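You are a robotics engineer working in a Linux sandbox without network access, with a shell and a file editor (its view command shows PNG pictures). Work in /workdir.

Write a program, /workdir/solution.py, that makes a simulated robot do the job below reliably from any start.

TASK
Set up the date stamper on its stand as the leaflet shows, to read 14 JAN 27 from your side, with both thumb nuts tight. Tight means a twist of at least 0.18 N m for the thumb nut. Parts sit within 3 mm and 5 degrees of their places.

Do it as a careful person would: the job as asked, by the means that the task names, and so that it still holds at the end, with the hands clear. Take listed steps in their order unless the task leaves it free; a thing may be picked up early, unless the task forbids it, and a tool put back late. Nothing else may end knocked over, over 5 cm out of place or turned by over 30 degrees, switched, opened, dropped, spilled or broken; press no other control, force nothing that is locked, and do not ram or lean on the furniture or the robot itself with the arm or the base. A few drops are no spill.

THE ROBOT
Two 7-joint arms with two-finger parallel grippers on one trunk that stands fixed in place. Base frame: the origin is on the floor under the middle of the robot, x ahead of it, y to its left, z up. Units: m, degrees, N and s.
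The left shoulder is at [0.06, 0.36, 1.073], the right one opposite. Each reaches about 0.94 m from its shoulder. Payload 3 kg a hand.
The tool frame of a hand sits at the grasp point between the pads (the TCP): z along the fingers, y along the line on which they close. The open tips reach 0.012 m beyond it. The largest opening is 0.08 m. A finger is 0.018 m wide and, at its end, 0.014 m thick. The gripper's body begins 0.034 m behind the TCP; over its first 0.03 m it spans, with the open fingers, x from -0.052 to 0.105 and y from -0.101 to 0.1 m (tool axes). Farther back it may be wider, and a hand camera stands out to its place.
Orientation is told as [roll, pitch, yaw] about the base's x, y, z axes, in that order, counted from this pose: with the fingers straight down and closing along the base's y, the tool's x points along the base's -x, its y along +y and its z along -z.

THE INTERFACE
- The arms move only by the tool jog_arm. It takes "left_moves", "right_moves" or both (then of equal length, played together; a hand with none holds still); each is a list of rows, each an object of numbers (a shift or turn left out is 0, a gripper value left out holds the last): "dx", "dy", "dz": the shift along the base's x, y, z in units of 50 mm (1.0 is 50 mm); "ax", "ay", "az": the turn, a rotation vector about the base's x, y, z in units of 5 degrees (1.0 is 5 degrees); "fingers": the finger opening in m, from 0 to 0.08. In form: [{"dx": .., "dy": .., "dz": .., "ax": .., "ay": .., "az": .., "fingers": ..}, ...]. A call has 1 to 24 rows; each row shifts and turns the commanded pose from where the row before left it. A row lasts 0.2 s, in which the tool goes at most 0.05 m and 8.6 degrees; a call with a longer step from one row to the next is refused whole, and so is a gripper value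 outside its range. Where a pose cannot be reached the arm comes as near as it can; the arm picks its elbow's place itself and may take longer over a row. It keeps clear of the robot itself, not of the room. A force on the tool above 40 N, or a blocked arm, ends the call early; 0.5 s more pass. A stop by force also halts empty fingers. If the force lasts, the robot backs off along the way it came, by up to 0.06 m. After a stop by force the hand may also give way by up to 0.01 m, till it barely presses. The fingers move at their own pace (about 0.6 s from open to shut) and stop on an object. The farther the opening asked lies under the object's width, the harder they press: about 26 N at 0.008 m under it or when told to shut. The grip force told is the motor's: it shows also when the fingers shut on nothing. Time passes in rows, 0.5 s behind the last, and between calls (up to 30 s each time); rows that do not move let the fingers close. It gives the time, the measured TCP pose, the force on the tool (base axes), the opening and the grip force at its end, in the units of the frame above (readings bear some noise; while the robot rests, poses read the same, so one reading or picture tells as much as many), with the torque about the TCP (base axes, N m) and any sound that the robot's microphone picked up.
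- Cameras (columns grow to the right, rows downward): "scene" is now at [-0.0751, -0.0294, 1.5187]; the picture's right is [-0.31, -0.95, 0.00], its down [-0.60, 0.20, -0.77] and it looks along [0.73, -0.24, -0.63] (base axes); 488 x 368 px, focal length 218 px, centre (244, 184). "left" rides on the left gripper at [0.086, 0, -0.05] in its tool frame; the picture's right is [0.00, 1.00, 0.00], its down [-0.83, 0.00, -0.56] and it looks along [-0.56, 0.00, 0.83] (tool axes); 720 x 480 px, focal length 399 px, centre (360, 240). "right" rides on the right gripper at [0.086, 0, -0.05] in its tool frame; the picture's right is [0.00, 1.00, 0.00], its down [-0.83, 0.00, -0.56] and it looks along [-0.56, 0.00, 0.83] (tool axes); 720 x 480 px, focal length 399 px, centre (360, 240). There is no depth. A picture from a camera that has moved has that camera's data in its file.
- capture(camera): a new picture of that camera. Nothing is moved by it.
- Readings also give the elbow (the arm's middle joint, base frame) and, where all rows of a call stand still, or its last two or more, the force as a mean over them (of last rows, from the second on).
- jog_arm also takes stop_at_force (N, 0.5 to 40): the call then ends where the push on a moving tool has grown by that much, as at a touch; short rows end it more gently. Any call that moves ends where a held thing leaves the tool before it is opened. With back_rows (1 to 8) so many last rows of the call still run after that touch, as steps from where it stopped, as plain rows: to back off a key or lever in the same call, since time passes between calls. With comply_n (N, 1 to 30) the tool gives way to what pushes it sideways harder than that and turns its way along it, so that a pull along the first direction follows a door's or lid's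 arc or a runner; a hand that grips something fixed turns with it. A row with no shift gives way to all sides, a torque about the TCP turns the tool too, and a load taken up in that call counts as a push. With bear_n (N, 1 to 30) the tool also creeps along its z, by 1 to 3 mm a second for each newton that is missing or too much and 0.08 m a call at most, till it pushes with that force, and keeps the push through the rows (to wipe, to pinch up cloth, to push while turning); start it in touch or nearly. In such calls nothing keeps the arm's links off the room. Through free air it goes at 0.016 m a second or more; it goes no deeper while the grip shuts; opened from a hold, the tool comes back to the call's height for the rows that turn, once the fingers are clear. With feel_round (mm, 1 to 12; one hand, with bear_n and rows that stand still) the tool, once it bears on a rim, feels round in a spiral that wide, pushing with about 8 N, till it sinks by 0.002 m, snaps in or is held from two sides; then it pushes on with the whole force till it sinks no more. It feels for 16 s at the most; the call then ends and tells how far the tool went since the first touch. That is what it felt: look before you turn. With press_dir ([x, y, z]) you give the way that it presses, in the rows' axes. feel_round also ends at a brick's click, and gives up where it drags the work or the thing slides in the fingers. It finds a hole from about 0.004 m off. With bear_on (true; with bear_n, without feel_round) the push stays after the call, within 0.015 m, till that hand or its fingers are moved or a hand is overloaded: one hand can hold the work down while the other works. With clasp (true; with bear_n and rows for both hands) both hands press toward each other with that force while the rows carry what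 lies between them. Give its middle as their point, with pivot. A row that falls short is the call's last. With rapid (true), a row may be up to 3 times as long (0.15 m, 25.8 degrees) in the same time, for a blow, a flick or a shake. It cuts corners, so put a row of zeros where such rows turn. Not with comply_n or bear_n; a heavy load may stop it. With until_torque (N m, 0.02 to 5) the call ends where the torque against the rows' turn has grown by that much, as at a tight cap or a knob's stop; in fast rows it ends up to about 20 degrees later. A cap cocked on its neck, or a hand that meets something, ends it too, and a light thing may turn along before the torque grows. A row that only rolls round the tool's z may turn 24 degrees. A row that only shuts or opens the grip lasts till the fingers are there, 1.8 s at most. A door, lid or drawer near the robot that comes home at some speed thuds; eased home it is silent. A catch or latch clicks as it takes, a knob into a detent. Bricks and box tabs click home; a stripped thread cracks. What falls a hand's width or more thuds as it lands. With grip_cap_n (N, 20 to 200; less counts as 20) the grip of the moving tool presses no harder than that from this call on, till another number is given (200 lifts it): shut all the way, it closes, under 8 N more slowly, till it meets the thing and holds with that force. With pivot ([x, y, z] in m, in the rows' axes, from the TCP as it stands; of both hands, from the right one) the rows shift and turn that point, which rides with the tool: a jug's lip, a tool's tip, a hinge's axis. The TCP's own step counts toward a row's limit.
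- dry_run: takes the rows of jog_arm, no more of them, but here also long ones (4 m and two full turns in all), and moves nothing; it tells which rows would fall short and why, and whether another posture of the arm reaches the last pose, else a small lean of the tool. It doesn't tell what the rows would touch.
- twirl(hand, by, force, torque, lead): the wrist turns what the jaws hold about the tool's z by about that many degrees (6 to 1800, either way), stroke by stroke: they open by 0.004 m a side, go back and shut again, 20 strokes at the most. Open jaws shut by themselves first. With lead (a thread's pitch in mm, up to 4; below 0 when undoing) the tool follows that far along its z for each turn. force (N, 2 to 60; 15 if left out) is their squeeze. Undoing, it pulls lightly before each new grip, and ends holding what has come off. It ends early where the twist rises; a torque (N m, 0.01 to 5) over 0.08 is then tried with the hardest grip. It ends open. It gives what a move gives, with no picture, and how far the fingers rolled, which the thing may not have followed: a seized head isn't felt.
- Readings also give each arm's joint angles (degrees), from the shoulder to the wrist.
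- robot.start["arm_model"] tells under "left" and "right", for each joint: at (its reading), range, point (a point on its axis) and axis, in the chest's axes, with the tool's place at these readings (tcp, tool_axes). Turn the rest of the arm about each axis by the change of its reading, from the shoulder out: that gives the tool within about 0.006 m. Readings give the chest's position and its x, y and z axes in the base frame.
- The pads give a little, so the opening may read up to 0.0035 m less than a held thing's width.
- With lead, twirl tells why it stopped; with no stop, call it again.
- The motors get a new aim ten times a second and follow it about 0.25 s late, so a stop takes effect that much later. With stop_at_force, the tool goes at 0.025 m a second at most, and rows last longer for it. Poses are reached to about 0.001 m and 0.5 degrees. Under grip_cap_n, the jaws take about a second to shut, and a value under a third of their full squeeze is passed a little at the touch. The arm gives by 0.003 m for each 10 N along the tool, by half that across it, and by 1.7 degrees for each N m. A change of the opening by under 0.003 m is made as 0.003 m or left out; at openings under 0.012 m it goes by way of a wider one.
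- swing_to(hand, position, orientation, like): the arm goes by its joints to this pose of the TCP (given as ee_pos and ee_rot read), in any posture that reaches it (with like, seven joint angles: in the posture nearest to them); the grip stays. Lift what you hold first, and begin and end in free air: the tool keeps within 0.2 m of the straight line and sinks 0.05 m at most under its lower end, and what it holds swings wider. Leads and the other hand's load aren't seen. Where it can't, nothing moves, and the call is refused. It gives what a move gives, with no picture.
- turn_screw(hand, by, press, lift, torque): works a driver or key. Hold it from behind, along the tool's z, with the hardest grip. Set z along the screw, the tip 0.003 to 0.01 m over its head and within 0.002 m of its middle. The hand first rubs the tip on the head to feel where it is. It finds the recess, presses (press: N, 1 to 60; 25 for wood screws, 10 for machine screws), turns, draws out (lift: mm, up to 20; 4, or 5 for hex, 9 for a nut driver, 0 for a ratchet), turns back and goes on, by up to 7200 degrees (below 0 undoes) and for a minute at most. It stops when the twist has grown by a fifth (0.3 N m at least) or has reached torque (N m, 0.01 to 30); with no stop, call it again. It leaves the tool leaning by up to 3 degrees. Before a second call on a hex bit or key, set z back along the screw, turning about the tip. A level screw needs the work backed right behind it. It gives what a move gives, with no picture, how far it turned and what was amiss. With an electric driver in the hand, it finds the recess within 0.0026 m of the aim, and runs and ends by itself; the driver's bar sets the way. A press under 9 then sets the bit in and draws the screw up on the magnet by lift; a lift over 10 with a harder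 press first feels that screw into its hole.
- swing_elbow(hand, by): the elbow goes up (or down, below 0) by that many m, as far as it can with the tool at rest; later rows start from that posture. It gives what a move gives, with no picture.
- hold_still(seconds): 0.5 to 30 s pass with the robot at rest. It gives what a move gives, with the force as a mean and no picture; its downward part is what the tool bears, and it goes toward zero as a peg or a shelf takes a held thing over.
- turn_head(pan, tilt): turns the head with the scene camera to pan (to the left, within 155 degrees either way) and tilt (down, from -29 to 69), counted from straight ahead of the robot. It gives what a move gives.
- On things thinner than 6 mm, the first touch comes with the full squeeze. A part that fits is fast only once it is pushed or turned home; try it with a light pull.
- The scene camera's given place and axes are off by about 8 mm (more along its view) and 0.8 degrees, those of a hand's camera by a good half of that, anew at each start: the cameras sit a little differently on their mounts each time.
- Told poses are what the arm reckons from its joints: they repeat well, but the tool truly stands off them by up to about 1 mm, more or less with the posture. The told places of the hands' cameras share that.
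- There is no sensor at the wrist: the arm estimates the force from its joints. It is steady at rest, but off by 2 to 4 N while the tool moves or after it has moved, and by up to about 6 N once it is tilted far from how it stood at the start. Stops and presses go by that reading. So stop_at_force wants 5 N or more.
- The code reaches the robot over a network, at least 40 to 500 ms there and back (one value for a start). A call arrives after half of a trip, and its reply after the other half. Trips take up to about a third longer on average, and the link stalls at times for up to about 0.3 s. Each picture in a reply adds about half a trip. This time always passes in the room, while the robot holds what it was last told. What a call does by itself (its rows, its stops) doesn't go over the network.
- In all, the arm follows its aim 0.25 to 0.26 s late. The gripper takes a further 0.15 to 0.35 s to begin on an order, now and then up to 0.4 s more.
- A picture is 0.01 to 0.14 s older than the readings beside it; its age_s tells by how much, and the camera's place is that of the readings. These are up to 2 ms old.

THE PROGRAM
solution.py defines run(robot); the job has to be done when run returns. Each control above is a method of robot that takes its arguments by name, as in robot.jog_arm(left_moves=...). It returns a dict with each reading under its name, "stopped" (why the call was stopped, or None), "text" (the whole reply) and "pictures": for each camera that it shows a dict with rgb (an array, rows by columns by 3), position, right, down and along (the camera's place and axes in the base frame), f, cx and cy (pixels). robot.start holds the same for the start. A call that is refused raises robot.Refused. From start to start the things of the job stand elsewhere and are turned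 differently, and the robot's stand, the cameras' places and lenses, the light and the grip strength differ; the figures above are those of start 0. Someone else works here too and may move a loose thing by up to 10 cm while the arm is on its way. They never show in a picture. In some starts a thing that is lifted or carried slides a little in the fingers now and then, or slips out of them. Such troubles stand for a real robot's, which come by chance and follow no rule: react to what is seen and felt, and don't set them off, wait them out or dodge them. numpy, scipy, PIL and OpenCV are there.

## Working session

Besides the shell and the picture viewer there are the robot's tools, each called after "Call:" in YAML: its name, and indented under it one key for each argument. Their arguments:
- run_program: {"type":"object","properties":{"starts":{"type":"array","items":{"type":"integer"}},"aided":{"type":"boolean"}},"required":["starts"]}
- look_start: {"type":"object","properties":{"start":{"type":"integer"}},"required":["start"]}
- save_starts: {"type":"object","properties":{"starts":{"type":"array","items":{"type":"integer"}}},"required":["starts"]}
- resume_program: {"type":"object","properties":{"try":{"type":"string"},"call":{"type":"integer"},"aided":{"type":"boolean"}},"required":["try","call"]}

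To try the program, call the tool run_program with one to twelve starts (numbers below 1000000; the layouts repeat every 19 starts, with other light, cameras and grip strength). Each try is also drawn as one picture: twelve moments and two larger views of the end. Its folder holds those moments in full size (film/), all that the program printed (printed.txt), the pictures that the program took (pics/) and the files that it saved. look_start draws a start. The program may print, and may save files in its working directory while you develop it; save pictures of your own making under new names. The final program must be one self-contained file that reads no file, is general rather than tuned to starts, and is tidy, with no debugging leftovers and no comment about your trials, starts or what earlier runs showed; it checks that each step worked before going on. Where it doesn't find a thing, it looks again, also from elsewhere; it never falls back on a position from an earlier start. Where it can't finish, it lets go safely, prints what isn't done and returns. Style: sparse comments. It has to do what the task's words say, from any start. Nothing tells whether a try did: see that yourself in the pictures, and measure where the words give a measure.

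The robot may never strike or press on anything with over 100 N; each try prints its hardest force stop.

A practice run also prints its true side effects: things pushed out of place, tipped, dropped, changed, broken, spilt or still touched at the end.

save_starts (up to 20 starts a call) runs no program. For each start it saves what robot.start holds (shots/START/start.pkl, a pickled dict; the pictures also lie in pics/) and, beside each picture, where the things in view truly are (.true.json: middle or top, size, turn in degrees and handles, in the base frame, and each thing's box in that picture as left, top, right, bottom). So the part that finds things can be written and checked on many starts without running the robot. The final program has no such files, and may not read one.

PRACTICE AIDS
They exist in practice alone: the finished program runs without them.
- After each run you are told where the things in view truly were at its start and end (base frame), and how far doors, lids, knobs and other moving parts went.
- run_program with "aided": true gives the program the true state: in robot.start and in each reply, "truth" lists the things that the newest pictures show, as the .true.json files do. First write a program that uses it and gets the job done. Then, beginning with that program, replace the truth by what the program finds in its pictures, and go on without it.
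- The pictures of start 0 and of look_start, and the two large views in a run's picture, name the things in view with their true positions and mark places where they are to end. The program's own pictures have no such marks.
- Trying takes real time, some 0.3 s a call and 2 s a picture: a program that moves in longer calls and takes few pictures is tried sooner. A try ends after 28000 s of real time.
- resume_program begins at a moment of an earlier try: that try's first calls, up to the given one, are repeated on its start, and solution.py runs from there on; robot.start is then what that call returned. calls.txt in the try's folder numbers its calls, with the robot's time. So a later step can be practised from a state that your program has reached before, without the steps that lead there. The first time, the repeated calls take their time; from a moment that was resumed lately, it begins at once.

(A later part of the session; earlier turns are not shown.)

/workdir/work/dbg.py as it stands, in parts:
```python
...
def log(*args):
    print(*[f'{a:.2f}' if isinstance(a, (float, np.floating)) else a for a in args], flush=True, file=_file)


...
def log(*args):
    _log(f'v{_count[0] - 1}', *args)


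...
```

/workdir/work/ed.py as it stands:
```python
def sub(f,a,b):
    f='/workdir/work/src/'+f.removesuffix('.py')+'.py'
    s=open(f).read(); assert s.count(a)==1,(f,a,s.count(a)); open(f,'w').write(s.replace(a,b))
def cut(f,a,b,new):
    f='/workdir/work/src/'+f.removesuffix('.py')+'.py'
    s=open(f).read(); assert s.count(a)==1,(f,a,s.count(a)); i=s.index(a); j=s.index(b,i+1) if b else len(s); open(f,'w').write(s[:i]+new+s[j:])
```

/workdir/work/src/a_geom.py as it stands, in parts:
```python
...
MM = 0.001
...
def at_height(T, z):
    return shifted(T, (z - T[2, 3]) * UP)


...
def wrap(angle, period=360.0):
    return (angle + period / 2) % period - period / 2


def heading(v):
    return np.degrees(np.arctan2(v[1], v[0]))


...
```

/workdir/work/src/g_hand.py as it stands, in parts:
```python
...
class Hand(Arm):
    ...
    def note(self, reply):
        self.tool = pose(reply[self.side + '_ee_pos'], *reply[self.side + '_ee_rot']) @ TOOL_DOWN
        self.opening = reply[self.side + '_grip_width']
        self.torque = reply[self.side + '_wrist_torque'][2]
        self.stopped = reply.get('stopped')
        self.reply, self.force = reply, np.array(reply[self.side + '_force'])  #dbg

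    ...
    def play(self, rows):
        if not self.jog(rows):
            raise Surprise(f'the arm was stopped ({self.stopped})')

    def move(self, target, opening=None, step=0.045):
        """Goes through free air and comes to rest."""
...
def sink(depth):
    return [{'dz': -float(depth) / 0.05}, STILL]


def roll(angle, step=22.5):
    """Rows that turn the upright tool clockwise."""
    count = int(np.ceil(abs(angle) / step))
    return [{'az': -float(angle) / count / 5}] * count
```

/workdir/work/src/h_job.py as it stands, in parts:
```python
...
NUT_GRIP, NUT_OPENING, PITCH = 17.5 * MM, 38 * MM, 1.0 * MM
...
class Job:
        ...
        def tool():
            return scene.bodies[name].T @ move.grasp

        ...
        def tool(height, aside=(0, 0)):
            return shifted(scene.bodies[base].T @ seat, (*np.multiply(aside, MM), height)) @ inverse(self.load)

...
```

```bash
cd /workdir/work; ls -la --time-style=full-iso exp1.py e1.py a.txt b.txt measure.py base.py; cat exp1.py | head -80; cat measure.py | head -60; cat build.py; ls /workdir/runs | head -60 | tr '\n' ' '
```

```text
-rw-r--r-- 1 agent agent 3350 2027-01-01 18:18:54.868659711 +0000 a.txt
-rw-r--r-- 1 agent agent 2980 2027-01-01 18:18:28.411903448 +0000 b.txt
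-rw-r--r-- 1 agent agent 1420 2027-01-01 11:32:56.474155582 +0000 base.py
-rw-r--r-- 1 agent agent 4932 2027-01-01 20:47:24.213318936 +0000 e1.py
-rw-r--r-- 1 agent agent 1146 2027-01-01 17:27:24.631257492 +0000 exp1.py
-rw-r--r-- 1 agent agent 5851 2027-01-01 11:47:36.762444743 +0000 measure.py
def run(robot):
    job = Job(robot); hand = job.right
    job.left.move(job.left.home)
    S = pose((0.7405, -0.375, 0.7293), yaw=110)
    def show(tag):
        r = robot.hold_still(seconds=1); hand.note(r)
        t = robot.capture(camera='right')['truth']
        print(tag, hand.tool[:3, 3] * 1000, r['right_mean force'], r['right_wrist_torque'], hand.opening, hand.twist(hand.tool), [(q['centre'], q.get('yaw'), q.get('tilt')) for q in t if q['name'] == 'stamp stand'])
    tool = S @ pose((0.067, 0, 0.035)) @ TOOL_DOWN
    hand.move(shifted(tool, 0.12 * UP), 0.072); hand.move(shifted(tool, 0.03 * UP)); hand.feel(tool); show('down')
    hand.grip(0); show('shut')
    hand.move(shifted(tool, 0.01 * UP), step=0.005); show('up 10')
    hand.move(shifted(tool, 0.03 * UP), step=0.005); show('up 30')
    hand.feel(tool); show('down')
    for a in range(30, 181, 30):
        way = [S @ pose(yaw=-b) @ inverse(S) @ tool for b in np.arange(a - 27, a + 1, 3)]
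        ok = hand.jog(hand.rows(way) + [STILL]); show(f'turn {a} {hand.stopped}')
        if not ok: break
    hand.grip(0.07); hand.move(shifted(hand.tool, 0.12 * UP)); show('end')
from u import *
exec(open('src/a_geom.py').read()); exec(open('src/c_fit.py').read())
np.set_printoptions(precision=2,suppress=True,linewidth=170)
FING=Shape([(-9,9,0,14,-8,12),(-12,12,8,30,-36,-8)])
def finger_bodies(w): return [(FING,pose((0,w/2-0.001,0))),(FING,pose((0,-w/2+0.001,0),yaw=180))]
def mkview(d,mount,w=0.08):
    T=np.eye(4); T[:3,:3]=d['R']; T[:3,3]=d['p']
    return View(d['pic'],T,mount,w)
def draw(view,sets,crop=None,s=3,gain=1,flip=True):
    uv=np.vstack([e.uv for e in sets])
    lo=np.maximum(uv.min(0)-10,0).astype(int); hi=np.minimum(uv.max(0)+10,view.size).astype(int)
    s=min(s,700/(hi-lo).max())
    im=np.clip(cv2.resize(view.rgb[lo[1]:hi[1],lo[0]:hi[0]],None,fx=s,fy=s,interpolation=cv2.INTER_CUBIC)*float(gain),0,255).astype(np.uint8)
    for e in sets:
        w=(e.weights*np.exp(-0.5*e.offsets**2)).max(1)
        for p,wi in zip(e.uv,w):
            q=((p-lo+0.5)*s-0.5)*16
            cv2.circle(im,(int(q[0]),int(q[1])),14,(0,255,0) if wi>0.25 else (255,0,255),-1,cv2.LINE_AA,4)
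    return im[::-1,::-1] if flip else im
def mirror(bs): return list(bs)+[(-b[1],-b[0],*b[2:]) for b in bs]
def frame(L=75,W=20,H=14,py=8,pm=13,p0=19.5,p1=36.5,sx=60,sr=3,sh=44):
    return Shape([(-L,L,py,W,0,H),(-L,L,-W,-py,0,H)]+mirror([(pm,p0,-py,py,0,H),(p1,L,-py,py,0,H)]),[(s*sx,0,[(sr,H),(sr,sh)]) for s in (-1,1)],[(s*sx,0,sh,sr-0.5) for s in (-1,1)])
def block(hx=15.5,hy=10.5,sx=12.5,sy=7.5,zh=18,H=31,z0=1.5):
    return Shape([(-hx,hx,-hy,hy,zh,H),(-sx,sx,-sy,sy,z0,zh)],step=1.5)
def stand(L=95,W=40,z0=2,z1=20,x0=53,x1=76.5,x2=81,y0=21.5,y1=26,zf=27,H=35):
    return Shape([(-L,L,-W,W,z0,z1)]+mirror([(x0,x2,-y1,y1,z1,zf),(x0,x2,y0,y1,zf,H),(x0,x2,-y1,-y0,zf,H),(x1,x2,-y0,y0,zf,H)]))
def handle(L=75,W=13,H=5,hx=60,hr=3.6,r0=9.5,r1=7,z1=12,z2=20,r3=14,z3=31,r4=16,z4=45,r5=14.5,z5=50,r6=8,z6=53.3):
    return Shape([(-L,L,-W,W,0,H)],[(0,0,[(r0,H),(r1,z1),(r1,z2),(r3,z3),(r4,z4),(r5,z5),(r6,z6)])],[(s*hx,0,H,hr) for s in (-1,1)]+[(0,0,H,r0)])
def nut(r=12.8,z0=4,H=13,hr=3.2,br=6):
    return Shape([],[(0,0,[(r,z0),(r,H)]),(0,0,[(br,0),(br,z0)])],[(0,0,H,r),(0,0,z0,r),(0,0,H,hr)],step=1.5)
import inspect
def defaults(fn): return {k:v.default for k,v in inspect.signature(fn).parameters.items()}
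def joint(views,mount,objs,iters=(4,3,2,1.5,1,1,0.8,0.8),fixed=()):
    # objs: [fn, dims, T]; unknown: mount 6, table z, per view 6, per object 3 + dims
    m0=CAMERA_MOUNT; tools=[v.tool.copy() for v in views]
    names=[[k for k in o[1] if (o[0].__name__,k) not in fixed] for o in objs]
    x=np.zeros(7+6*len(views)+sum(3+len(n) for n in names)); x[:3]=(mount[:3,3]-m0[:3,3])/MM
    sp=np.r_[[8]*3,[.5]*3,0.5,np.tile([.35]*3+[.1]*3,len(views)),np.concatenate([np.r_[[5,5,3],[2]*len(n)] for n in names])]
    offs=7+6*len(views)+np.cumsum([0]+[3+len(n) for n in names])
    def cam(x,i): return nudged(tools[i],x[7+6*i:13+6*i])@nudged(m0,x[:6])
    def body(x,j): o=offs[j]; return nudged(objs[j][2],[x[o],x[o+1],x[6],0,0,x[o+2]])
    def dims(x,j): d=dict(objs[j][1]); d.update({k:d[k]+x[offs[j]+3+a] for a,k in enumerate(names[j])}); return d
    for width in iters:
        mount[:]=nudged(m0,x[:6]); H=np.diag(1/sp**2); g=x/sp**2; out={}
        shapes=[o[0](**dims(x,j)) for j,o in enumerate(objs)]
        pert=[[o[0](**dims(x+0.003*np.eye(len(x))[offs[j]+3+a],j)) for a in range(len(names[j]))] for j,o in enumerate(objs)]
        for i,v in enumerate(views):
            v.tool=nudged(tools[i],x[7+6*i:13+6*i])
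            for j in range(len(objs)):
                T=body(x,j); eye=apply(inverse(T),v.eye)
                if np.linalg.norm(eye)>0.36: continue
                full=shapes[j].outline(eye)
                keep=v.visible(apply(T,full[:,:3]),[(shapes[k],body(x,k)) for k in range(len(objs))]+v.own_bodies())
                if keep.sum()<20: continue
                e=Edges.__new__(Edges); e.view=v; e.points=full[keep,:3]; e.along=full[keep,3:]
                TC=inverse(v.camera)@T; e.search(TC,2.5*width+1); err,w=e.match(TC,width); out[i,j]=e
                J12=e.jacobian(TC); J=np.zeros((len(err),len(x)))
                for a in [*range(7),*range(7+6*i,13+6*i),*range(offs[j],offs[j]+3)]:
                    y=x.copy(); y[a]+=0.01
                    J[:,a]=J12@((inverse(cam(y,i))@body(y,j)-TC)[:3].ravel())/0.01
import glob,sys,re
s=''.join(open(f).read() for f in sorted(glob.glob('/workdir/work/src/*.py')))
if 'final' in sys.argv:
    s=''.join(l for l in s.splitlines(True) if '#dbg' not in l)
else:
    s+=open('/workdir/work/dbg.py').read()
    for extra in sys.argv[1:]: s+='\n\n'+open(extra).read()
compile(s,'solution.py','exec')
open('/workdir/solution.py','w').write(s); print(len(s.splitlines()),'lines')
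002_start0 003_start17 004_start0 004_start19 005_start19 006_start19 007_start19 008_start12 008_start13 008_start16 008_start17 008_start2 008_start4 009_start0 010_start0 011_start0 012_start0 013_start0 014_start0 015_start0 016_start0 017_start0 018_start0 019_start0 020_start1 020_start2 020_start3 020_start4 020_start5 020_start6 021_start6 022_start6 023_start10 023_start11 023_start12 023_start13 023_start14 023_start15 023_start16 023_start17 023_start18 023_start7 023_start8 023_start9 024_start23 024_start27 024_start33 024_start34 024_start36 024_start37 025_start38 025_start39 025_start41 025_start44 025_start45 025_start51 026_start39 026_start41 026_start57 026_start58 
```

```bash
cd /workdir/runs; grep -l twirl */calls.txt | head; grep -n "stroke\|gauge" 026_start57/log.txt | cut -c1-150; tail -130 026_start57/calls.txt | cut -c1-150 | head -70
```

```text
011_start0/calls.txt
012_start0/calls.txt
013_start0/calls.txt
014_start0/calls.txt
015_start0/calls.txt
016_start0/calls.txt
110:v68   gauge 0.73 [ 747.19 -272.03  798.67] over seat 5.95 arc 95
113:v71   gauge 0.68 [ 747.16 -270.83  794.18] over seat 1.45 arc 105
116:v74   gauge 0.70 [ 747.03 -270.9   793.07] over seat 0.35 arc 90
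131:v84   gauge 0.72 [ 741.05 -391.05  798.75] over seat 6.09 arc 105
133:v86   gauge 0.64 [ 741.2  -390.23  793.94] over seat 1.28 arc 105
136:v89   gauge 0.61 [ 741.37 -390.53  793.27] over seat 0.60 arc 85
138:v91   gauge 0.69 [ 740.92 -391.33  793.31] over seat 0.67 arc 85
140:v92   stroke [-0.03] sunk 1.30 0.00
141:v92   stroke [0.26] sunk 0.30 0.20
142:v92   stroke [0.] sunk 0.40 0.10
143:v92   stroke [-0.07] sunk 0.50 0.00
144:v92   stroke [0.1] sunk 0.40 0.10
145:v92   stroke [0.39] sunk 2.50 0.10
146:v92   stroke [-0.12 -0.04  0.08  0.25  0.28  0.22  0.17  0.08  0.29  0.28  0.15  0.1 ] sunk 4.10 0.10
149:v95   gauge 0.71 [ 746.64 -271.2   793.24] over seat 0.50 arc 90
150:v95   stroke [0.25] sunk 1.70 0.10
151:v95   stroke [0.16] sunk 3.30 0.00
152:v95   stroke [ 0.08  0.19  0.08  0.09 -0.02  0.08 -0.    0.11  0.14  0.23  0.23  0.16] sunk 3.90 0.10
155:v98   gauge 0.71 [ 739.99 -391.83  792.87] over seat 0.24 arc 105
157:v99   stroke [0.24] sunk 3.90 0.00
158:v99   stroke [-0.04  0.15  0.33  0.28  0.24  0.15  0.18  0.14 -0.07  0.11  0.21  0.42] sunk 4.20 0.00
326 628.7 s jog_arm
327 628.9 s capture
328 630.5 s jog_arm
329 631.9 s jog_arm
330 633.4 s jog_arm
331 633.5 s capture
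332 636.8 s jog_arm
333 638.5 s jog_arm
334 641.5 s jog_arm
335 643.2 s jog_arm
336 644.5 s jog_arm
337 646.2 s jog_arm
338 649.3 s jog_arm
339 651.0 s jog_arm
340 652.2 s jog_arm
341 654.1 s jog_arm
342 657.2 s jog_arm
343 658.9 s jog_arm
344 660.4 s jog_arm
345 662.1 s jog_arm
346 665.1 s jog_arm
347 666.8 s jog_arm
348 668.1 s jog_arm
349 669.8 s jog_arm
350 672.9 s jog_arm
351 674.5 s jog_arm
352 675.8 s jog_arm
353 677.5 s jog_arm
354 680.6 s jog_arm
355 682.3 s jog_arm
356 683.6 s jog_arm
357 685.1 s jog_arm
358 685.9 s jog_arm
359 686.8 s jog_arm
360 687.7 s jog_arm
361 688.6 s jog_arm
362 689.5 s jog_arm
363 690.3 s jog_arm
364 691.2 s jog_arm
365 692.1 s jog_arm
366 693.2 s jog_arm
367 694.1 s jog_arm
368 695.0 s jog_arm
369 695.9 s jog_arm
370 697.5 s jog_arm
371 698.4 s jog_arm
372 699.3 s jog_arm
373 700.2 s jog_arm
374 701.1 s jog_arm
375 702.6 s jog_arm
376 704.2 s jog_arm
377 705.7 s jog_arm
378 705.9 s capture
379 709.2 s jog_arm
380 709.3 s capture
381 711.3 s jog_arm
382 711.5 s capture
383 713.1 s jog_arm
384 714.5 s jog_arm
385 716.2 s jog_arm
386 719.3 s jog_arm
387 720.8 s jog_arm
388 722.1 s jog_arm
389 723.8 s jog_arm
390 726.9 s jog_arm
391 728.6 s jog_arm
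392 729.9 s jog_arm
393 731.6 s jog_arm
394 732.5 s jog_arm
395 733.6 s jog_arm
```

```bash
cd /workdir/runs; for r in 011 012 013 014 015 016 017 018; do echo == $r; ls ${r}_start0 | grep -v "pkl" | tr '\n' ' '; echo; grep -h -i "twirl\|twist\|roll" ${r}_start0/printed.txt ${r}_start0/log.txt 2>/dev/null | cut -c1-420 | head -8; done; grep -n capture 026_start57/calls.txt | sed -n '88,96p'
```

```text
== 011
calls.txt film film.png pics printed.txt solution.py 
== 012
calls.txt film film.png pics printed.txt solution.py 
clock: 301.1 | right_ee_pos: [0.7464, -0.2727, 0.8152] | right_ee_rot: [0.3, 1.8, -78.8] | right_mean force: [1.67, 0.46, -0.03] | right_wrist_torque: [0.0, 0.2, -0.09] | right_grip_width: 0.0388 | right_finger_force: 0.1 | fingers rolled: 360.0 | strokes: 3 | stopped: None | keys ['stopped', 'text', 'clock', 'head pan, tilt', 'fingers rolled', 'strokes', 'truth', 'pictures']
clock: 329.4 | right_ee_pos: [0.7473, -0.273, 0.815] | right_ee_rot: [0.4, 1.6, -79.1] | right_mean force: [2.4, 0.89, -1.78] | right_wrist_torque: [0.06, 0.23, -0.05] | right_grip_width: 0.0388 | right_finger_force: 0.0 | fingers rolled: 360.0 | strokes: 3 | stopped: None | keys ['stopped', 'text', 'clock', 'head pan, tilt', 'fingers rolled', 'strokes', 'truth', 'pictures']
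clock: 357.6 | right_ee_pos: [0.7469, -0.2738, 0.8158] | right_ee_rot: [0.4, 1.6, -79.2] | right_mean force: [0.61, 1.84, 0.38] | right_wrist_torque: [-0.05, 0.14, -0.18] | right_grip_width: 0.0385 | right_finger_force: 0.1 | fingers rolled: 360.0 | strokes: 3 | stopped: None | keys ['stopped', 'text', 'clock', 'head pan, tilt', 'fingers rolled', 'strokes', 'truth', 'pictures']
clock: 385.9 | right_ee_pos: [0.7471, -0.2725, 0.8153] | right_ee_rot: [0.7, 1.5, -79.6] | right_mean force: [2.76, 0.49, -0.76] | right_wrist_torque: [-0.01, 0.12, -0.14] | right_grip_width: 0.0385 | right_finger_force: 0.0 | fingers rolled: 360.0 | strokes: 3 | stopped: None | keys ['stopped', 'text', 'clock', 'head pan, tilt', 'fingers rolled', 'strokes', 'truth', 'pictures']
== 013
calls.txt film film.png pics printed.txt solution.py 
clock: 436.4 | ee_pos: [0.7475, -0.2729, 0.8142] | ee_rot: [1.4, 1.6, -80.1] | mean force: [-0.99, 1.24, -1.0] | wrist_torque: [-0.16, -0.1, -0.16] | grip_width: 0.0385 | finger_force: 0.0 | fingers rolled: 720.0 | strokes: 5
clock: 497.0 | ee_pos: [0.7441, -0.273, 0.8176] | ee_rot: [-0.8, -2.0, 57.9] | mean force: [2.84, 0.85, 0.07] | wrist_torque: [0.01, 0.11, -0.03] | grip_width: 0.0 | finger_force: 17.2 | fingers rolled: 580.0 | strokes: 4 | stopped: the grip shut on nothing
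== 014
calls.txt film film.png pics printed.txt solution.py 
== 015
calls.txt film film.png pics printed.txt solution.py 
== 016
calls.txt film film.png pics printed.txt solution.py 
== 017
calls.txt film film.png pics printed.txt solution.py 
== 018
calls.txt film film.png pics printed.txt solution.py 
314:314 600.4 s capture
320:320 621.3 s capture
322:322 623.5 s capture
325:325 626.7 s capture
327:327 628.9 s capture
331:331 633.5 s capture
378:378 705.9 s capture
380:380 709.3 s capture
382:382 711.5 s capture
```

```bash
cd /workdir/work; cat > exp2.py <<'EOF'
def run(robot):
    job = Job(robot); hand = job.right
    hand.note(robot.hold_still(seconds=1)); hand.aim = hand.tool
    def nuts():
        t = robot.capture(camera='right')['truth']
        n = [q for q in t if q['name'] == 'thumb nut']
        return min(n, key=lambda q: np.linalg.norm(np.array(q['centre'])[:2] - hand.tool[:2, 3]), default=None), [q for q in t if q['name'] in ('type frame', 'stamp handle')]
    print(nuts())
    def show(tag):
        q, o = nuts()
        print(tag, f'yaw {heading(hand.tool[:3,1]):.1f} z {hand.tool[2,3]*1000:.1f} tq {hand.torque:.2f} F {hand.force} w {hand.opening*1000:.1f} g {hand.reply["right_finger_force"]}', q and (q['centre'][2], q['yaw']), [x['yaw'] for x in o])
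    for k in range(9):
        hand.play([{'fingers': 0.0}] + sink(6 * MM)); show(f'{k} shut')
        n = 1 if k < 2 else 5
        for _ in range(n):
            hand.play(roll(45 / n, 4)); show('   ')
        hand.play(sink(-6 * MM) + [{'fingers': NUT_OPENING}]); show('  open')
        hand.play(roll(-45, 15))
    for tq in 0.15, 0.2, 0.3, 0.6:
        r = robot.twirl(hand='right', by=30, force=60, torque=tq, lead=1.0); hand.note(r)
        print(tq, r['text']); show('twirl')
EOF
python3 build.py exp2.py; sed -n 326,332p /workdir/runs/026_start57/calls.txt
```

```text
1786 lines
326 628.7 s jog_arm
327 628.9 s capture
328 630.5 s jog_arm
329 631.9 s jog_arm
330 633.4 s jog_arm
331 633.5 s capture
332 636.8 s jog_arm
```

Call:
resume_program:
  try: "026_start57"
  call: 331
  aided: true

```text
start 57: the program ran to its end; ended at 756 s after 129 calls; force stops 0; side effects: none; picture: runs/031_start57/film.png
truly, at the start (base frame, m): stamp stand middle [0.744, -0.331, 0.747], turned -93.0 degrees; type frame middle [0.605, -0.297, 0.752], turned -98.0 degrees; month block middle [0.589, -0.167, 0.745], turned 14.0 degrees; day block middle [0.79, -0.163, 0.745], turned 52.0 degrees; year block middle [0.633, 0.037, 0.745], turned 150.0 degrees; stamp handle middle [0.751, -0.576, 0.757], turned -56.0 degrees; thumb nut middle [0.619, -0.559, 0.736], turned 52.0 degrees; thumb nut middle [0.626, -0.442, 0.736], turned -9.0 degrees; year block middle [0.672, -0.04, 0.753], turned -90.0 degrees; pressing arm middle [0.625, 0.196, 0.751], turned -90.0 degrees; day block middle [0.672, -0.15, 0.753], turned -90.0 degrees; type board middle [0.7, -0.095, 0.734], turned -90.0 degrees; month block middle [0.727, -0.095, 0.753], turned -90.0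 degrees; timer knob middle [0.74, 0.12, 0.738], turned -55.0 degrees; hinge pin middle [0.749, 0.21, 0.755], turned -90.0 degrees; pin rest middle [0.749, 0.21, 0.743], turned -90.0 degrees
truly, at the end (base frame, m): stamp stand middle [0.744, -0.331, 0.747], turned -93.0 degrees; type frame middle [0.744, -0.331, 0.782], turned -93.0 degrees; month block middle [0.744, -0.331, 0.771], turned -93.0 degrees; day block middle [0.746, -0.301, 0.771], turned -93.0 degrees; year block middle [0.743, -0.36, 0.771], turned -94.0 degrees; stamp handle middle [0.745, -0.33, 0.814], turned 87.0 degrees; thumb nut middle [0.741, -0.391, 0.8], turned -31.0 degrees; thumb nut middle [0.747, -0.271, 0.8], turned -135.0 degrees; leaflet middle [0.924, -0.28, 0.863], turned -91.0 degrees; day block middle [0.672, -0.15, 0.753], turned -90.0 degrees; month block middle [0.727, -0.095, 0.753], turned -90.0 degrees; type board middle [0.7, -0.095, 0.734], turned -90.0 degrees; heating strip middle [0.62, 0.455, 0.748], turned -90.0 degrees; year block middle [0.672, -0.04, 0.753], turned -90.0 degrees; strip rest middle [0.62, 0.455, 0.738], turned -90.0 degrees; insulating bar middle [0.615, 0.665, 0.736], turned -90.0 degrees
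1, 140.2]
right_force: [-0.8, 0.1, -0.8]
right_mean force: [-1.0, 0.04, -0.93]
right_wrist_torque: [0.04, -0.04, 0.05]
right_grip_width: 0.0
right_finger_force: 16.0
right_joint angles: [-26.1, 44.7, 27.3, 94.5, -26.2, 47.1, -127.6]
right_elbow: [0.323, -0.447, 1.246]
chest position: [0.0002, -0.0, 1.073]
chest axes: [[1.0, 0.0, 0.0], [0.0, 1.0, 0.0], [0.0, 0.0, 1.0]]
head pan, tilt: [-17.9, 43.8]
fingers rolled: 0.0
strokes: 0
stopped: the jaws are shut, and hold nothing
twirl yaw -129.8 z 832.3 tq 0.05 F [-0.8  0.1 -0.8] w 0.0 g 16.0 (0.8, -31.0) [-93.0, 87.0]
0.3 clock: 753.2
left_ee_pos: [0.4494, 0.4503, 1.0599]
left_ee_rot: [0.0, 0.0, 0.0]
left_force: [0.1, -2.7, -0.1]
left_mean force: [0.13, -2.61, 0.08]
left_wrist_torque: [0.31, 0.01, 0.01]
left_grip_width: 0.08
left_finger_force: 0.0
left_joint angles: [6.7, -26.6, -18.7, 146.1, -9.6, 59.6, -5.2]
left_elbow: [-0.008, 0.395, 1.3909]
right_ee_pos: [0.7413, -0.3918, 0.8323]
right_ee_rot: [0.0, 0.1, 140.2]
right_force: [-0.9, 0.1, -0.9]
right_mean force: [-0.96, 0.05, -0.92]
right_wrist_torque: [0.03, -0.04, 0.05]
right_grip_width: 0.0
right_finger_force: 16.2
right_joint angles: [-26.1, 44.7, 27.3, 94.5, -26.2, 47.1, -127.6]
right_elbow: [0.323, -0.447, 1.246]
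chest position: [0.0002, -0.0, 1.073]
chest axes: [[1.0, 0.0, 0.0], [0.0, 1.0, 0.0], [0.0, 0.0, 1.0]]
head pan, tilt: [-17.9, 43.8]
fingers rolled: 0.0
strokes: 0
stopped: the jaws are shut, and hold nothing
twirl yaw -129.8 z 832.3 tq 0.05 F [-0.9  0.1 -0.9] w 0.0 g 16.2 (0.8, -31.0) [-93.0, 87.0]
0.6 clock: 755.7
left_ee_pos: [0.4494, 0.4503, 1.0599]
left_ee_rot: [0.0, 0.0, 0.0]
left_force: [0.2, -2.7, 0.0]
left_mean force: [0.13, -2.61, 0.03]
left_wrist_torque: [0.31, 0.01, 0.01]
left_grip_width: 0.08
left_finger_force: 0.1
left_joint angles: [6.7, -26.6, -18.7, 146.1, -9.6, 59.6, -5.2]
left_elbow: [-0.008, 0.395, 1.3909]
right_ee_pos: [0.7413, -0.3918, 0.8323]
right_ee_rot: [0.0, 0.1, 140.2]
right_force: [-1.0, -0.1, -0.8]
right_mean force: [-0.96, 0.05, -0.9]
right_wrist_torque: [0.06, -0.05, 0.05]
right_grip_width: 0.0
right_finger_force: 15.3
right_joint angles: [-26.1, 44.7, 27.3, 94.5, -26.2, 47.1, -127.6]
right_elbow: [0.323, -0.447, 1.246]
chest position: [0.0002, -0.0, 1.073]
chest axes: [[1.0, 0.0, 0.0], [0.0, 1.0, 0.0], [0.0, 0.0, 1.0]]
head pan, tilt: [-17.9, 43.8]
fingers rolled: 0.0
strokes: 0
stopped: the jaws are shut, and hold nothing
twirl yaw -129.8 z 832.3 tq 0.05 F [-1.  -0.1 -0.8] w 0.0 g 15.3 (0.8, -31.0) [-93.0, 87.0]
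```

```bash
cd /workdir/runs; grep -v "^left\|^right_\|^chest\|^head" 031_start57/printed.txt | cut -c1-200 | head -90
```

```text
({'name': 'thumb nut', 'centre': [0.741, -0.391, 0.8], 'size': [0.026, 0.026, 0.013], 'yaw': -31.0, 'tilt': 0, 'foot_top_z': [0.793, 0.806]}, [{'name': 'type frame', 'centre': [0.744, -0.331, 0.782], 
0 shut yaw -130.1 z 826.4 tq 0.09 F [-1.6 -0.2  0.7] w 0.0 g 14.5 (0.8, -31.0) [-93.0, 87.0]
    yaw -174.8 z 826.0 tq 0.02 F [-1.  -0.6 -0.5] w 0.0 g 14.5 (0.8, -31.0) [-93.0, 87.0]
  open yaw -174.7 z 832.4 tq -0.03 F [-1.4 -0.3 -0.3] w 37.9 g 0.1 (0.8, -31.0) [-93.0, 87.0]
1 shut yaw -129.8 z 826.0 tq 0.09 F [ 0.2 -0.3 -0.6] w 0.0 g 15.4 (0.8, -31.0) [-93.0, 87.0]
    yaw -175.0 z 826.7 tq 0.07 F [-0.9 -0.3 -0.1] w 0.0 g 15.9 (0.8, -31.0) [-93.0, 87.0]
  open yaw -174.9 z 831.8 tq -0.02 F [-1.  -0.6 -0.4] w 37.9 g 0.1 (0.8, -31.0) [-93.0, 87.0]
2 shut yaw -130.0 z 826.0 tq 0.07 F [-1.  -0.4 -0.1] w 0.0 g 15.3 (0.8, -31.0) [-93.0, 87.0]
    yaw -138.9 z 826.6 tq 0.18 F [-1.8  0.3  0.1] w 0.0 g 16.0 (0.8, -31.0) [-93.0, 87.0]
    yaw -148.1 z 826.3 tq 0.02 F [-0.1 -0.4  0.4] w 0.0 g 15.4 (0.8, -31.0) [-93.0, 87.0]
    yaw -157.1 z 826.3 tq -0.08 F [-0.8 -0.8 -0.9] w 0.0 g 15.8 (0.8, -31.0) [-93.0, 87.0]
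    yaw -165.8 z 826.2 tq 0.03 F [-1.7 -1.3 -0.5] w 0.0 g 15.3 (0.8, -31.0) [-93.0, 87.0]
    yaw -175.0 z 826.0 tq 0.03 F [-1.4 -0.2  0.4] w 0.0 g 15.9 (0.8, -31.0) [-93.0, 87.0]
  open yaw -174.9 z 832.0 tq 0.00 F [-1.1 -0.3 -0.2] w 37.9 g 0.0 (0.8, -31.0) [-93.0, 87.0]
3 shut yaw -129.8 z 826.5 tq 0.08 F [-1.   0.2  0.2] w 0.0 g 15.9 (0.8, -31.0) [-93.0, 87.0]
    yaw -138.9 z 826.0 tq 0.05 F [-1.  -0.5  0.2] w 0.0 g 15.7 (0.8, -31.0) [-93.0, 87.0]
    yaw -147.9 z 826.0 tq 0.04 F [-1.3  0.3 -0.3] w 0.0 g 16.1 (0.8, -31.0) [-93.0, 87.0]
    yaw -156.8 z 827.1 tq -0.02 F [-1.6  0.2 -0.4] w 0.0 g 15.9 (0.8, -31.0) [-93.0, 87.0]
    yaw -166.0 z 826.3 tq 0.08 F [-1.3 -1.1 -1. ] w 0.0 g 15.6 (0.8, -31.0) [-93.0, 87.0]
    yaw -174.7 z 825.9 tq -0.09 F [-0.6 -0.7 -0.2] w 0.0 g 16.4 (0.8, -31.0) [-93.0, 87.0]
  open yaw -175.1 z 831.9 tq -0.13 F [-0.8 -0.6 -0.1] w 37.9 g 0.1 (0.8, -31.0) [-93.0, 87.0]
4 shut yaw -130.0 z 826.6 tq 0.12 F [-1.7 -1.  -0.2] w 0.0 g 16.0 (0.8, -31.0) [-93.0, 87.0]
    yaw -139.0 z 826.5 tq 0.01 F [-0.8 -0.9  0.5] w 0.0 g 15.9 (0.8, -31.0) [-93.0, 87.0]
    yaw -147.9 z 826.6 tq 0.03 F [-0.6  0.4 -0.6] w 0.0 g 15.8 (0.8, -31.0) [-93.0, 87.0]
    yaw -156.8 z 826.5 tq -0.01 F [-0.7 -0.1 -0.4] w 0.0 g 15.7 (0.8, -31.0) [-93.0, 87.0]
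    yaw -165.9 z 826.4 tq 0.01 F [-1.5 -0.2 -0.2] w 0.0 g 15.1 (0.8, -31.0) [-93.0, 87.0]
    yaw -174.8 z 826.1 tq -0.04 F [-1.3  0.8  0. ] w 0.0 g 16.0 (0.8, -31.0) [-93.0, 87.0]
  open yaw -174.7 z 832.4 tq -0.10 F [-1.6  0.2 -0.2] w 37.9 g 0.0 (0.8, -31.0) [-93.0, 87.0]
5 shut yaw -130.0 z 826.7 tq 0.08 F [-0.8  0.   0.8] w 0.0 g 16.3 (0.8, -31.0) [-93.0, 87.0]
    yaw -139.0 z 826.3 tq -0.03 F [-1.6  0.4 -1.3] w 0.0 g 15.4 (0.8, -31.0) [-93.0, 87.0]
    yaw -147.8 z 826.4 tq 0.03 F [-1.6 -0.1 -0.6] w 0.0 g 16.2 (0.8, -31.0) [-93.0, 87.0]
    yaw -157.0 z 826.4 tq -0.03 F [-0.5  0.3 -0.8] w 0.0 g 15.4 (0.8, -31.0) [-93.0, 87.0]
    yaw -165.8 z 826.2 tq -0.03 F [-1.4  1.2 -0.4] w 0.0 g 16.0 (0.8, -31.0) [-93.0, 87.0]
    yaw -174.9 z 826.2 tq 0.10 F [-1.7 -0.6 -1.3] w 0.0 g 16.0 (0.8, -31.0) [-93.0, 87.0]
  open yaw -174.8 z 832.3 tq -0.04 F [-2.4 -1.3 -0.6] w 37.9 g 0.1 (0.8, -31.0) [-93.0, 87.0]
6 shut yaw -130.2 z 826.3 tq -0.04 F [-1.  -1.5  0. ] w 0.0 g 15.7 (0.8, -31.0) [-93.0, 87.0]
    yaw -139.0 z 826.3 tq -0.01 F [-1.2  0.3 -1.4] w 0.0 g 16.1 (0.8, -31.0) [-93.0, 87.0]
    yaw -148.0 z 826.1 tq -0.04 F [-1.2 -0.5  0.2] w 0.0 g 15.6 (0.8, -31.0) [-93.0, 87.0]
    yaw -157.0 z 826.7 tq -0.01 F [-1.2  0.5  0.2] w 0.0 g 15.7 (0.8, -31.0) [-93.0, 87.0]
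    yaw -166.0 z 826.4 tq -0.05 F [-2.2 -0.4  0.7] w 0.0 g 16.0 (0.8, -31.0) [-93.0, 87.0]
    yaw -174.7 z 825.7 tq 0.07 F [-1.7 -0.6 -0.7] w 0.0 g 15.7 (0.8, -31.0) [-93.0, 87.0]
  open yaw -175.1 z 832.5 tq 0.00 F [-1.3 -1.5 -0.5] w 37.9 g 0.0 (0.8, -31.0) [-93.0, 87.0]
7 shut yaw -129.9 z 826.9 tq 0.00 F [-1.8 -0.4  0.2] w 0.0 g 15.9 (0.8, -31.0) [-93.0, 87.0]
    yaw -139.0 z 826.7 tq 0.08 F [-0.6  0.6  0.1] w 0.0 g 15.6 (0.8, -31.0) [-93.0, 87.0]
    yaw -147.8 z 826.7 tq 0.04 F [-2.1  0.2 -0.6] w 0.0 g 15.4 (0.8, -31.0) [-93.0, 87.0]
    yaw -156.9 z 826.7 tq 0.10 F [-1.8  0.7 -0.6] w 0.0 g 15.7 (0.8, -31.0) [-93.0, 87.0]
    yaw -165.9 z 826.4 tq -0.01 F [-2.1 -0.2  0. ] w 0.0 g 15.8 (0.8, -31.0) [-93.0, 87.0]
    yaw -174.9 z 825.9 tq -0.01 F [-2.   0.1 -0.6] w 0.0 g 15.5 (0.8, -31.0) [-93.0, 87.0]
  open yaw -174.8 z 832.3 tq -0.01 F [-1.9  0.7 -1.3] w 37.9 g 0.0 (0.8, -31.0) [-93.0, 87.0]
8 shut yaw -129.9 z 826.5 tq -0.02 F [-1.   1.2 -0.8] w 0.0 g 15.5 (0.8, -31.0) [-93.0, 87.0]
    yaw -139.1 z 825.8 tq 0.10 F [-2.  -0.1  0.7] w 0.0 g 16.0 (0.8, -31.0) [-93.0, 87.0]
    yaw -147.7 z 825.9 tq 0.02 F [-0.7 -0.2 -0.3] w 0.0 g 15.6 (0.8, -31.0) [-93.0, 87.0]
    yaw -156.9 z 825.9 tq 0.09 F [-2.2 -0.3 -1.1] w 0.0 g 16.0 (0.8, -31.0) [-93.0, 87.0]
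    yaw -166.1 z 825.8 tq 0.05 F [-1.  -0.7 -0.2] w 0.0 g 15.8 (0.8, -31.0) [-93.0, 87.0]
    yaw -175.0 z 826.0 tq -0.02 F [-1.7  0.1 -0.2] w 0.0 g 15.7 (0.8, -31.0) [-93.0, 87.0]
  open yaw -174.9 z 832.3 tq 0.00 F [-1.2 -0.9 -0.3] w 37.9 g 0.2 (0.8, -31.0) [-93.0, 87.0]
0.15 clock: 748.3
fingers rolled: 0.0
strokes: 0
stopped: the jaws are shut, and hold nothing
twirl yaw -129.8 z 832.3 tq 0.05 F [-1.1 -0.2 -1.1] w 0.0 g 15.5 (0.8, -31.0) [-93.0, 87.0]
0.2 clock: 750.8
fingers rolled: 0.0
strokes: 0
stopped: the jaws are shut, and hold nothing
twirl yaw -129.8 z 832.3 tq 0.05 F [-0.8  0.1 -0.8] w 0.0 g 16.0 (0.8, -31.0) [-93.0, 87.0]
0.3 clock: 753.2
fingers rolled: 0.0
strokes: 0
stopped: the jaws are shut, and hold nothing
twirl yaw -129.8 z 832.3 tq 0.05 F [-0.9  0.1 -0.9] w 0.0 g 16.2 (0.8, -31.0) [-93.0, 87.0]
0.6 clock: 755.7
fingers rolled: 0.0
strokes: 0
stopped: the jaws are shut, and hold nothing
twirl yaw -129.8 z 832.3 tq 0.05 F [-1.  -0.1 -0.8] w 0.0 g 15.3 (0.8, -31.0) [-93.0, 87.0]
```

```bash
cd /workdir/work; cat > exp2.py <<'EOF'
def run(robot):
    job = Job(robot); hand = job.right
    hand.note(robot.hold_still(seconds=1)); hand.aim = hand.tool
    hand.move(at_height(hand.tool, 0.8107), step=0.005)
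    def nuts():
        t = robot.capture(camera='right')['truth']
        n = [q for q in t if q['name'] == 'thumb nut']
        return min(n, key=lambda q: np.linalg.norm(np.array(q['centre'])[:2] - hand.tool[:2, 3]), default=None), [q for q in t if q['name'] in ('type frame', 'stamp handle')]
    def show(tag):
        q, o = nuts()
        log(tag, f'yaw {heading(hand.tool[:3,1]):.1f} z {hand.tool[2,3]*1000:.1f} tq {hand.torque:.2f} Fz {hand.force[2]} w {hand.opening*1000:.1f} g {hand.reply["right_finger_force"]}', q and (q['centre'][2], q['yaw']), [x['yaw'] for x in o])
    for k in range(9):
        hand.play([{'fingers': 0.0}] + sink(6 * MM)); show(f'{k} shut')
        n = 1 if k < 3 else 5
        for _ in range(n):
            hand.play(roll(45 / n, 4)); show('   ')
        hand.play(sink(-6 * MM) + [{'fingers': NUT_OPENING}]); show('  open')
        hand.play(roll(-45, 15))
    for tq in 0.1, 0.15, 0.2, 0.3, 0.6:
        r = robot.twirl(hand='right', by=30, force=60, torque=tq, lead=1.0); hand.note(r)
        log(tq, r['text'][r['text'].index('fingers rolled'):].replace('\n', ' | ')); show('twirl')
EOF
python3 build.py exp2.py
```

```text
1786 lines
```

Call:
resume_program:
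  try: "026_start57"
  call: 331
  aided: true

```text
start 57: the program ran to its end; ended at 795 s after 123 calls; force stops 0; side effects: none; picture: runs/032_start57/film.png
truly, at the start (base frame, m): stamp stand middle [0.744, -0.331, 0.747], turned -93.0 degrees; type frame middle [0.605, -0.297, 0.752], turned -98.0 degrees; month block middle [0.589, -0.167, 0.745], turned 14.0 degrees; day block middle [0.79, -0.163, 0.745], turned 52.0 degrees; year block middle [0.633, 0.037, 0.745], turned 150.0 degrees; stamp handle middle [0.751, -0.576, 0.757], turned -56.0 degrees; thumb nut middle [0.619, -0.559, 0.736], turned 52.0 degrees; thumb nut middle [0.626, -0.442, 0.736], turned -9.0 degrees; year block middle [0.672, -0.04, 0.753], turned -90.0 degrees; pressing arm middle [0.625, 0.196, 0.751], turned -90.0 degrees; day block middle [0.672, -0.15, 0.753], turned -90.0 degrees; type board middle [0.7, -0.095, 0.734], turned -90.0 degrees; month block middle [0.727, -0.095, 0.753], turned -90.0 degrees; timer knob middle [0.74, 0.12, 0.738], turned -55.0 degrees; hinge pin middle [0.749, 0.21, 0.755], turned -90.0 degrees; pin rest middle [0.749, 0.21, 0.743], turned -90.0 degrees
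truly, at the end (base frame, m): stamp stand middle [0.744, -0.331, 0.747], turned -93.0 degrees; type frame middle [0.744, -0.331, 0.782], turned -93.0 degrees; year block middle [0.743, -0.36, 0.771], turned -93.0 degrees; stamp handle middle [0.745, -0.33, 0.814], turned 87.0 degrees; thumb nut middle [0.741, -0.391, 0.799], turned 72.0 degrees; leaflet middle [0.924, -0.28, 0.863], turned -91.0 degrees; day block middle [0.672, -0.15, 0.753], turned -90.0 degrees; month block middle [0.727, -0.095, 0.753], turned -90.0 degrees; type board middle [0.7, -0.095, 0.734], turned -90.0 degrees; heating strip middle [0.62, 0.455, 0.748], turned -90.0 degrees; year block middle [0.672, -0.04, 0.753], turned -90.0 degrees; strip rest middle [0.62, 0.455, 0.738], turned -90.0 degrees; insulating bar middle [0.615, 0.665, 0.736], turned -90.0 degrees; pressing arm middle [0.625, 0.196, 0.751], turned -90.0 degrees; sealing machine body middle [0.76, 0.41, 0.781], turned -90.0 degrees
```

```bash
cd /workdir/runs; cut -c4-200 032_start57/log.txt
```

```text
 0 shut yaw -130.2 z 810.8 tq 0.01 Fz 11.7 w 25.0 g 19.5 (0.8, -31.0) [-93.0, 87.0]
     yaw -174.9 z 809.6 tq 0.06 Fz 10.1 w 24.8 g 20.1 (0.8, -71.0) [-93.0, 87.0]
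   open yaw -174.9 z 810.8 tq 0.04 Fz 0.0 w 37.6 g 0.1 (0.8, -71.0) [-93.0, 87.0]
 1 shut yaw -130.1 z 810.1 tq 0.05 Fz 10.9 w 25.3 g 20.2 (0.8, -71.0) [-93.0, 87.0]
     yaw -174.9 z 809.8 tq 0.00 Fz 9.7 w 25.3 g 19.5 (0.8, -116.0) [-93.0, 87.0]
   open yaw -174.9 z 810.6 tq -0.03 Fz -0.8 w 38.2 g 0.0 (0.8, -116.0) [-93.0, 87.0]
 2 shut yaw -129.9 z 810.9 tq -0.02 Fz 10.4 w 24.8 g 20.2 (0.8, -116.0) [-93.0, 87.0]
     yaw -174.8 z 810.4 tq 0.02 Fz 11.4 w 24.8 g 20.3 (0.8, -161.0) [-93.0, 87.0]
   open yaw -174.9 z 810.5 tq 0.00 Fz -1.1 w 37.6 g 0.1 (0.8, -161.0) [-93.0, 87.0]
 3 shut yaw -129.9 z 810.2 tq -0.08 Fz 11.1 w 25.3 g 19.8 (0.8, -161.0) [-93.0, 87.0]
     yaw -138.9 z 810.1 tq -0.11 Fz 9.7 w 25.3 g 19.7 (0.799, -170.0) [-93.0, 87.0]
     yaw -148.0 z 809.9 tq -0.02 Fz 10.5 w 25.3 g 20.1 (0.799, -179.0) [-93.0, 87.0]
     yaw -156.9 z 809.7 tq 0.09 Fz 11.8 w 25.3 g 20.3 (0.799, 172.0) [-93.0, 87.0]
     yaw -165.6 z 809.7 tq 0.02 Fz 9.7 w 25.3 g 20.0 (0.799, 164.0) [-93.0, 87.0]
     yaw -174.9 z 809.5 tq 0.07 Fz 10.0 w 25.3 g 19.6 (0.799, 154.0) [-93.0, 87.0]
   open yaw -174.9 z 810.9 tq 0.05 Fz -0.2 w 38.2 g 0.0 (0.799, 154.0) [-93.0, 87.0]
 4 shut yaw -129.9 z 810.2 tq 0.02 Fz 11.7 w 24.8 g 19.8 (0.799, 154.0) [-93.0, 87.0]
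     yaw -139.0 z 810.2 tq -0.08 Fz 11.6 w 24.8 g 20.1 (0.799, 145.0) [-93.0, 87.0]
     yaw -148.0 z 810.1 tq 0.07 Fz 12.1 w 24.8 g 20.1 (0.799, 137.0) [-93.0, 87.0]
     yaw -157.0 z 810.1 tq 0.07 Fz 9.0 w 24.8 g 20.4 (0.799, 128.0) [-93.0, 87.0]
     yaw -165.9 z 810.1 tq 0.07 Fz 10.0 w 24.8 g 19.8 (0.799, 119.0) [-93.0, 87.0]
     yaw -174.9 z 809.8 tq -0.03 Fz 10.4 w 24.8 g 20.1 (0.799, 110.0) [-93.0, 87.0]
   open yaw -174.9 z 811.0 tq -0.09 Fz 0.3 w 37.6 g 0.0 (0.799, 110.0) [-93.0, 87.0]
 5 shut yaw -130.0 z 810.1 tq 0.02 Fz 11.4 w 25.3 g 20.6 (0.799, 110.0) [-93.0, 87.0]
     yaw -138.9 z 809.3 tq 0.13 Fz 8.5 w 25.3 g 19.9 (0.799, 103.0) [-93.0, 87.0]
     yaw -147.8 z 808.1 tq 0.06 Fz 5.9 w 25.0 g 19.6 (0.799, 103.0) [-93.0, 87.0]
     yaw -156.6 z 807.7 tq 0.15 Fz 3.7 w 24.8 g 20.3 (0.799, 97.0) [-93.0, 87.0]
     yaw -165.7 z 807.6 tq 0.07 Fz 5.6 w 24.8 g 20.0 (0.799, 89.0) [-93.0, 87.0]
     yaw -174.6 z 807.6 tq 0.19 Fz 5.8 w 24.8 g 20.2 (0.799, 82.0) [-93.0, 87.0]
   open yaw -174.9 z 810.5 tq 0.06 Fz -0.5 w 37.6 g 0.2 (0.799, 82.0) [-93.0, 87.0]
 6 shut yaw -129.7 z 809.9 tq 0.13 Fz 8.5 w 25.3 g 20.3 (0.799, 82.0) [-93.0, 87.0]
     yaw -138.7 z 808.7 tq 0.10 Fz 7.0 w 24.9 g 20.0 (0.799, 82.0) [-93.0, 87.0]
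     yaw -147.6 z 807.8 tq 0.21 Fz 6.0 w 24.8 g 19.8 (0.799, 80.0) [-93.0, 87.0]
     yaw -156.6 z 807.1 tq 0.34 Fz 5.0 w 25.3 g 19.6 (0.799, 79.0) [-93.0, 87.0]
     yaw -165.6 z 806.6 tq 0.15 Fz 4.2 w 25.2 g 19.6 (0.799, 79.0) [-93.0, 87.0]
     yaw -174.6 z 806.1 tq 0.28 Fz 5.2 w 24.8 g 19.9 (0.799, 79.0) [-93.0, 87.0]
   open yaw -175.0 z 810.3 tq -0.05 Fz 0.6 w 37.8 g 0.0 (0.799, 79.0) [-93.0, 87.0]
 7 shut yaw -129.8 z 810.3 tq 0.12 Fz 10.5 w 25.3 g 19.5 (0.799, 79.0) [-93.0, 87.0]
     yaw -138.6 z 808.6 tq 0.10 Fz 6.8 w 25.0 g 20.1 (0.799, 79.0) [-93.0, 87.0]
     yaw -147.5 z 807.7 tq 0.10 Fz 4.9 w 24.8 g 19.8 (0.799, 78.0) [-93.0, 87.0]
     yaw -156.5 z 807.2 tq 0.21 Fz 4.2 w 25.0 g 20.1 (0.799, 75.0) [-93.0, 87.0]
     yaw -165.7 z 806.6 tq 0.16 Fz 5.1 w 25.3 g 19.9 (0.799, 75.0) [-93.0, 87.0]
     yaw -174.8 z 806.3 tq 0.20 Fz 3.8 w 25.0 g 20.1 (0.799, 75.0) [-93.0, 87.0]
   open yaw -175.0 z 810.7 tq 0.01 Fz -0.3 w 37.9 g 0.0 (0.799, 75.0) [-93.0, 87.0]
 8 shut yaw -129.7 z 810.8 tq 0.14 Fz 9.8 w 25.2 g 20.0 (0.799, 75.0) [-93.0, 87.0]
     yaw -138.7 z 808.9 tq 0.05 Fz 7.0 w 25.3 g 20.1 (0.799, 75.0) [-93.0, 87.0]
     yaw -147.8 z 807.4 tq 0.04 Fz 5.2 w 24.8 g 19.8 (0.799, 75.0) [-93.0, 87.0]
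     yaw -156.5 z 807.0 tq 0.23 Fz 6.1 w 24.9 g 19.7 (0.799, 74.0) [-93.0, 87.0]
     yaw -165.7 z 806.4 tq 0.18 Fz 4.2 w 25.3 g 19.8 (0.799, 73.0) [-93.0, 87.0]
     yaw -174.7 z 806.2 tq 0.24 Fz 3.7 w 25.0 g 19.9 (0.799, 73.0) [-93.0, 87.0]
   open yaw -174.8 z 810.8 tq 0.00 Fz -0.1 w 37.9 g 0.1 (0.799, 73.0) [-93.0, 87.0]
 0.10 fingers rolled: 1.0 | strokes: 2 | stopped: the twist at the wrist rose to the torque asked for
 twirl yaw -130.5 z 810.5 tq -0.04 Fz -0.4 w 39.1 g 0.1 (0.799, 74.0) [-93.0, 88.0]
 0.15 fingers rolled: 2.0 | strokes: 2 | stopped: the twist at the wrist rose to the torque asked for
 twirl yaw -133.2 z 810.5 tq 0.09 Fz -0.5 w 39.3 g 0.1 (0.799, 74.0) [-93.0, 88.0]
 0.20 fingers rolled: 18.0 | strokes: 2 | stopped: the twist at the wrist rose to the torque asked for
 twirl yaw -153.4 z 810.2 tq -0.02 Fz 0.0 w 39.8 g 0.0 (0.799, 73.0) [-93.0, 88.0]
 0.30 fingers rolled: 30.0 | strokes: 1
 twirl yaw 176.4 z 810.0 tq -0.03 Fz 0.7 w 38.9 g 0.1 (0.799, 72.0) [-93.0, 87.0]
 0.60 fingers rolled: 30.0 | strokes: 1
 twirl yaw 146.6 z 809.9 tq -0.04 Fz 0.1 w 38.9 g 0.1 (0.799, 72.0) [-93.0, 87.0]
```

```bash
cd /workdir/work; grep -n capture /workdir/runs/029_start71/calls.txt | sed -n '127,131p'; cat > exp2.py <<'EOF'
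def run(robot):
    job = Job(robot); hand = job.right
    hand.note(robot.hold_still(seconds=1)); hand.aim = hand.tool
    def nuts():
        t = robot.capture(camera='right')['truth']
        n = [q for q in t if q['name'] == 'thumb nut']
        return min(n, key=lambda q: np.linalg.norm(np.array(q['centre'])[:2] - hand.tool[:2, 3]), default=None), [q for q in t if q['name'] in ('type frame', 'stamp handle')]
    def show(tag):
        q, o = nuts()
        log(tag, f'lag {wrap(heading(hand.tool[:3,1])-heading(hand.aim[:3,1])):.2f} z {hand.tool[2,3]*1000:.1f} tq {hand.torque:.2f} Fz {hand.force[2]} w {hand.opening*1000:.1f}', q and q['yaw'], [x['yaw'] for x in o])
    show('start')
    for k in range(9):
        hand.play([{'fingers': 0.0}] + sink(6 * MM)); show(f'{k} shut')
        n = 1 if k < 3 else 11 if k < 7 else 3
        for _ in range(n):
            hand.play(roll(44 / n, 4)); show('   ')
        hand.play(sink(-6 * MM) + [{'fingers': NUT_OPENING}])
        hand.play(roll(-44, 15))
    show('end')
EOF
python3 build.py exp2.py
```

```text
480:480 805.3 s capture
482:482 808.5 s capture
484:484 810.4 s capture
532:532 877.7 s capture
534:534 881.1 s capture
1784 lines
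```

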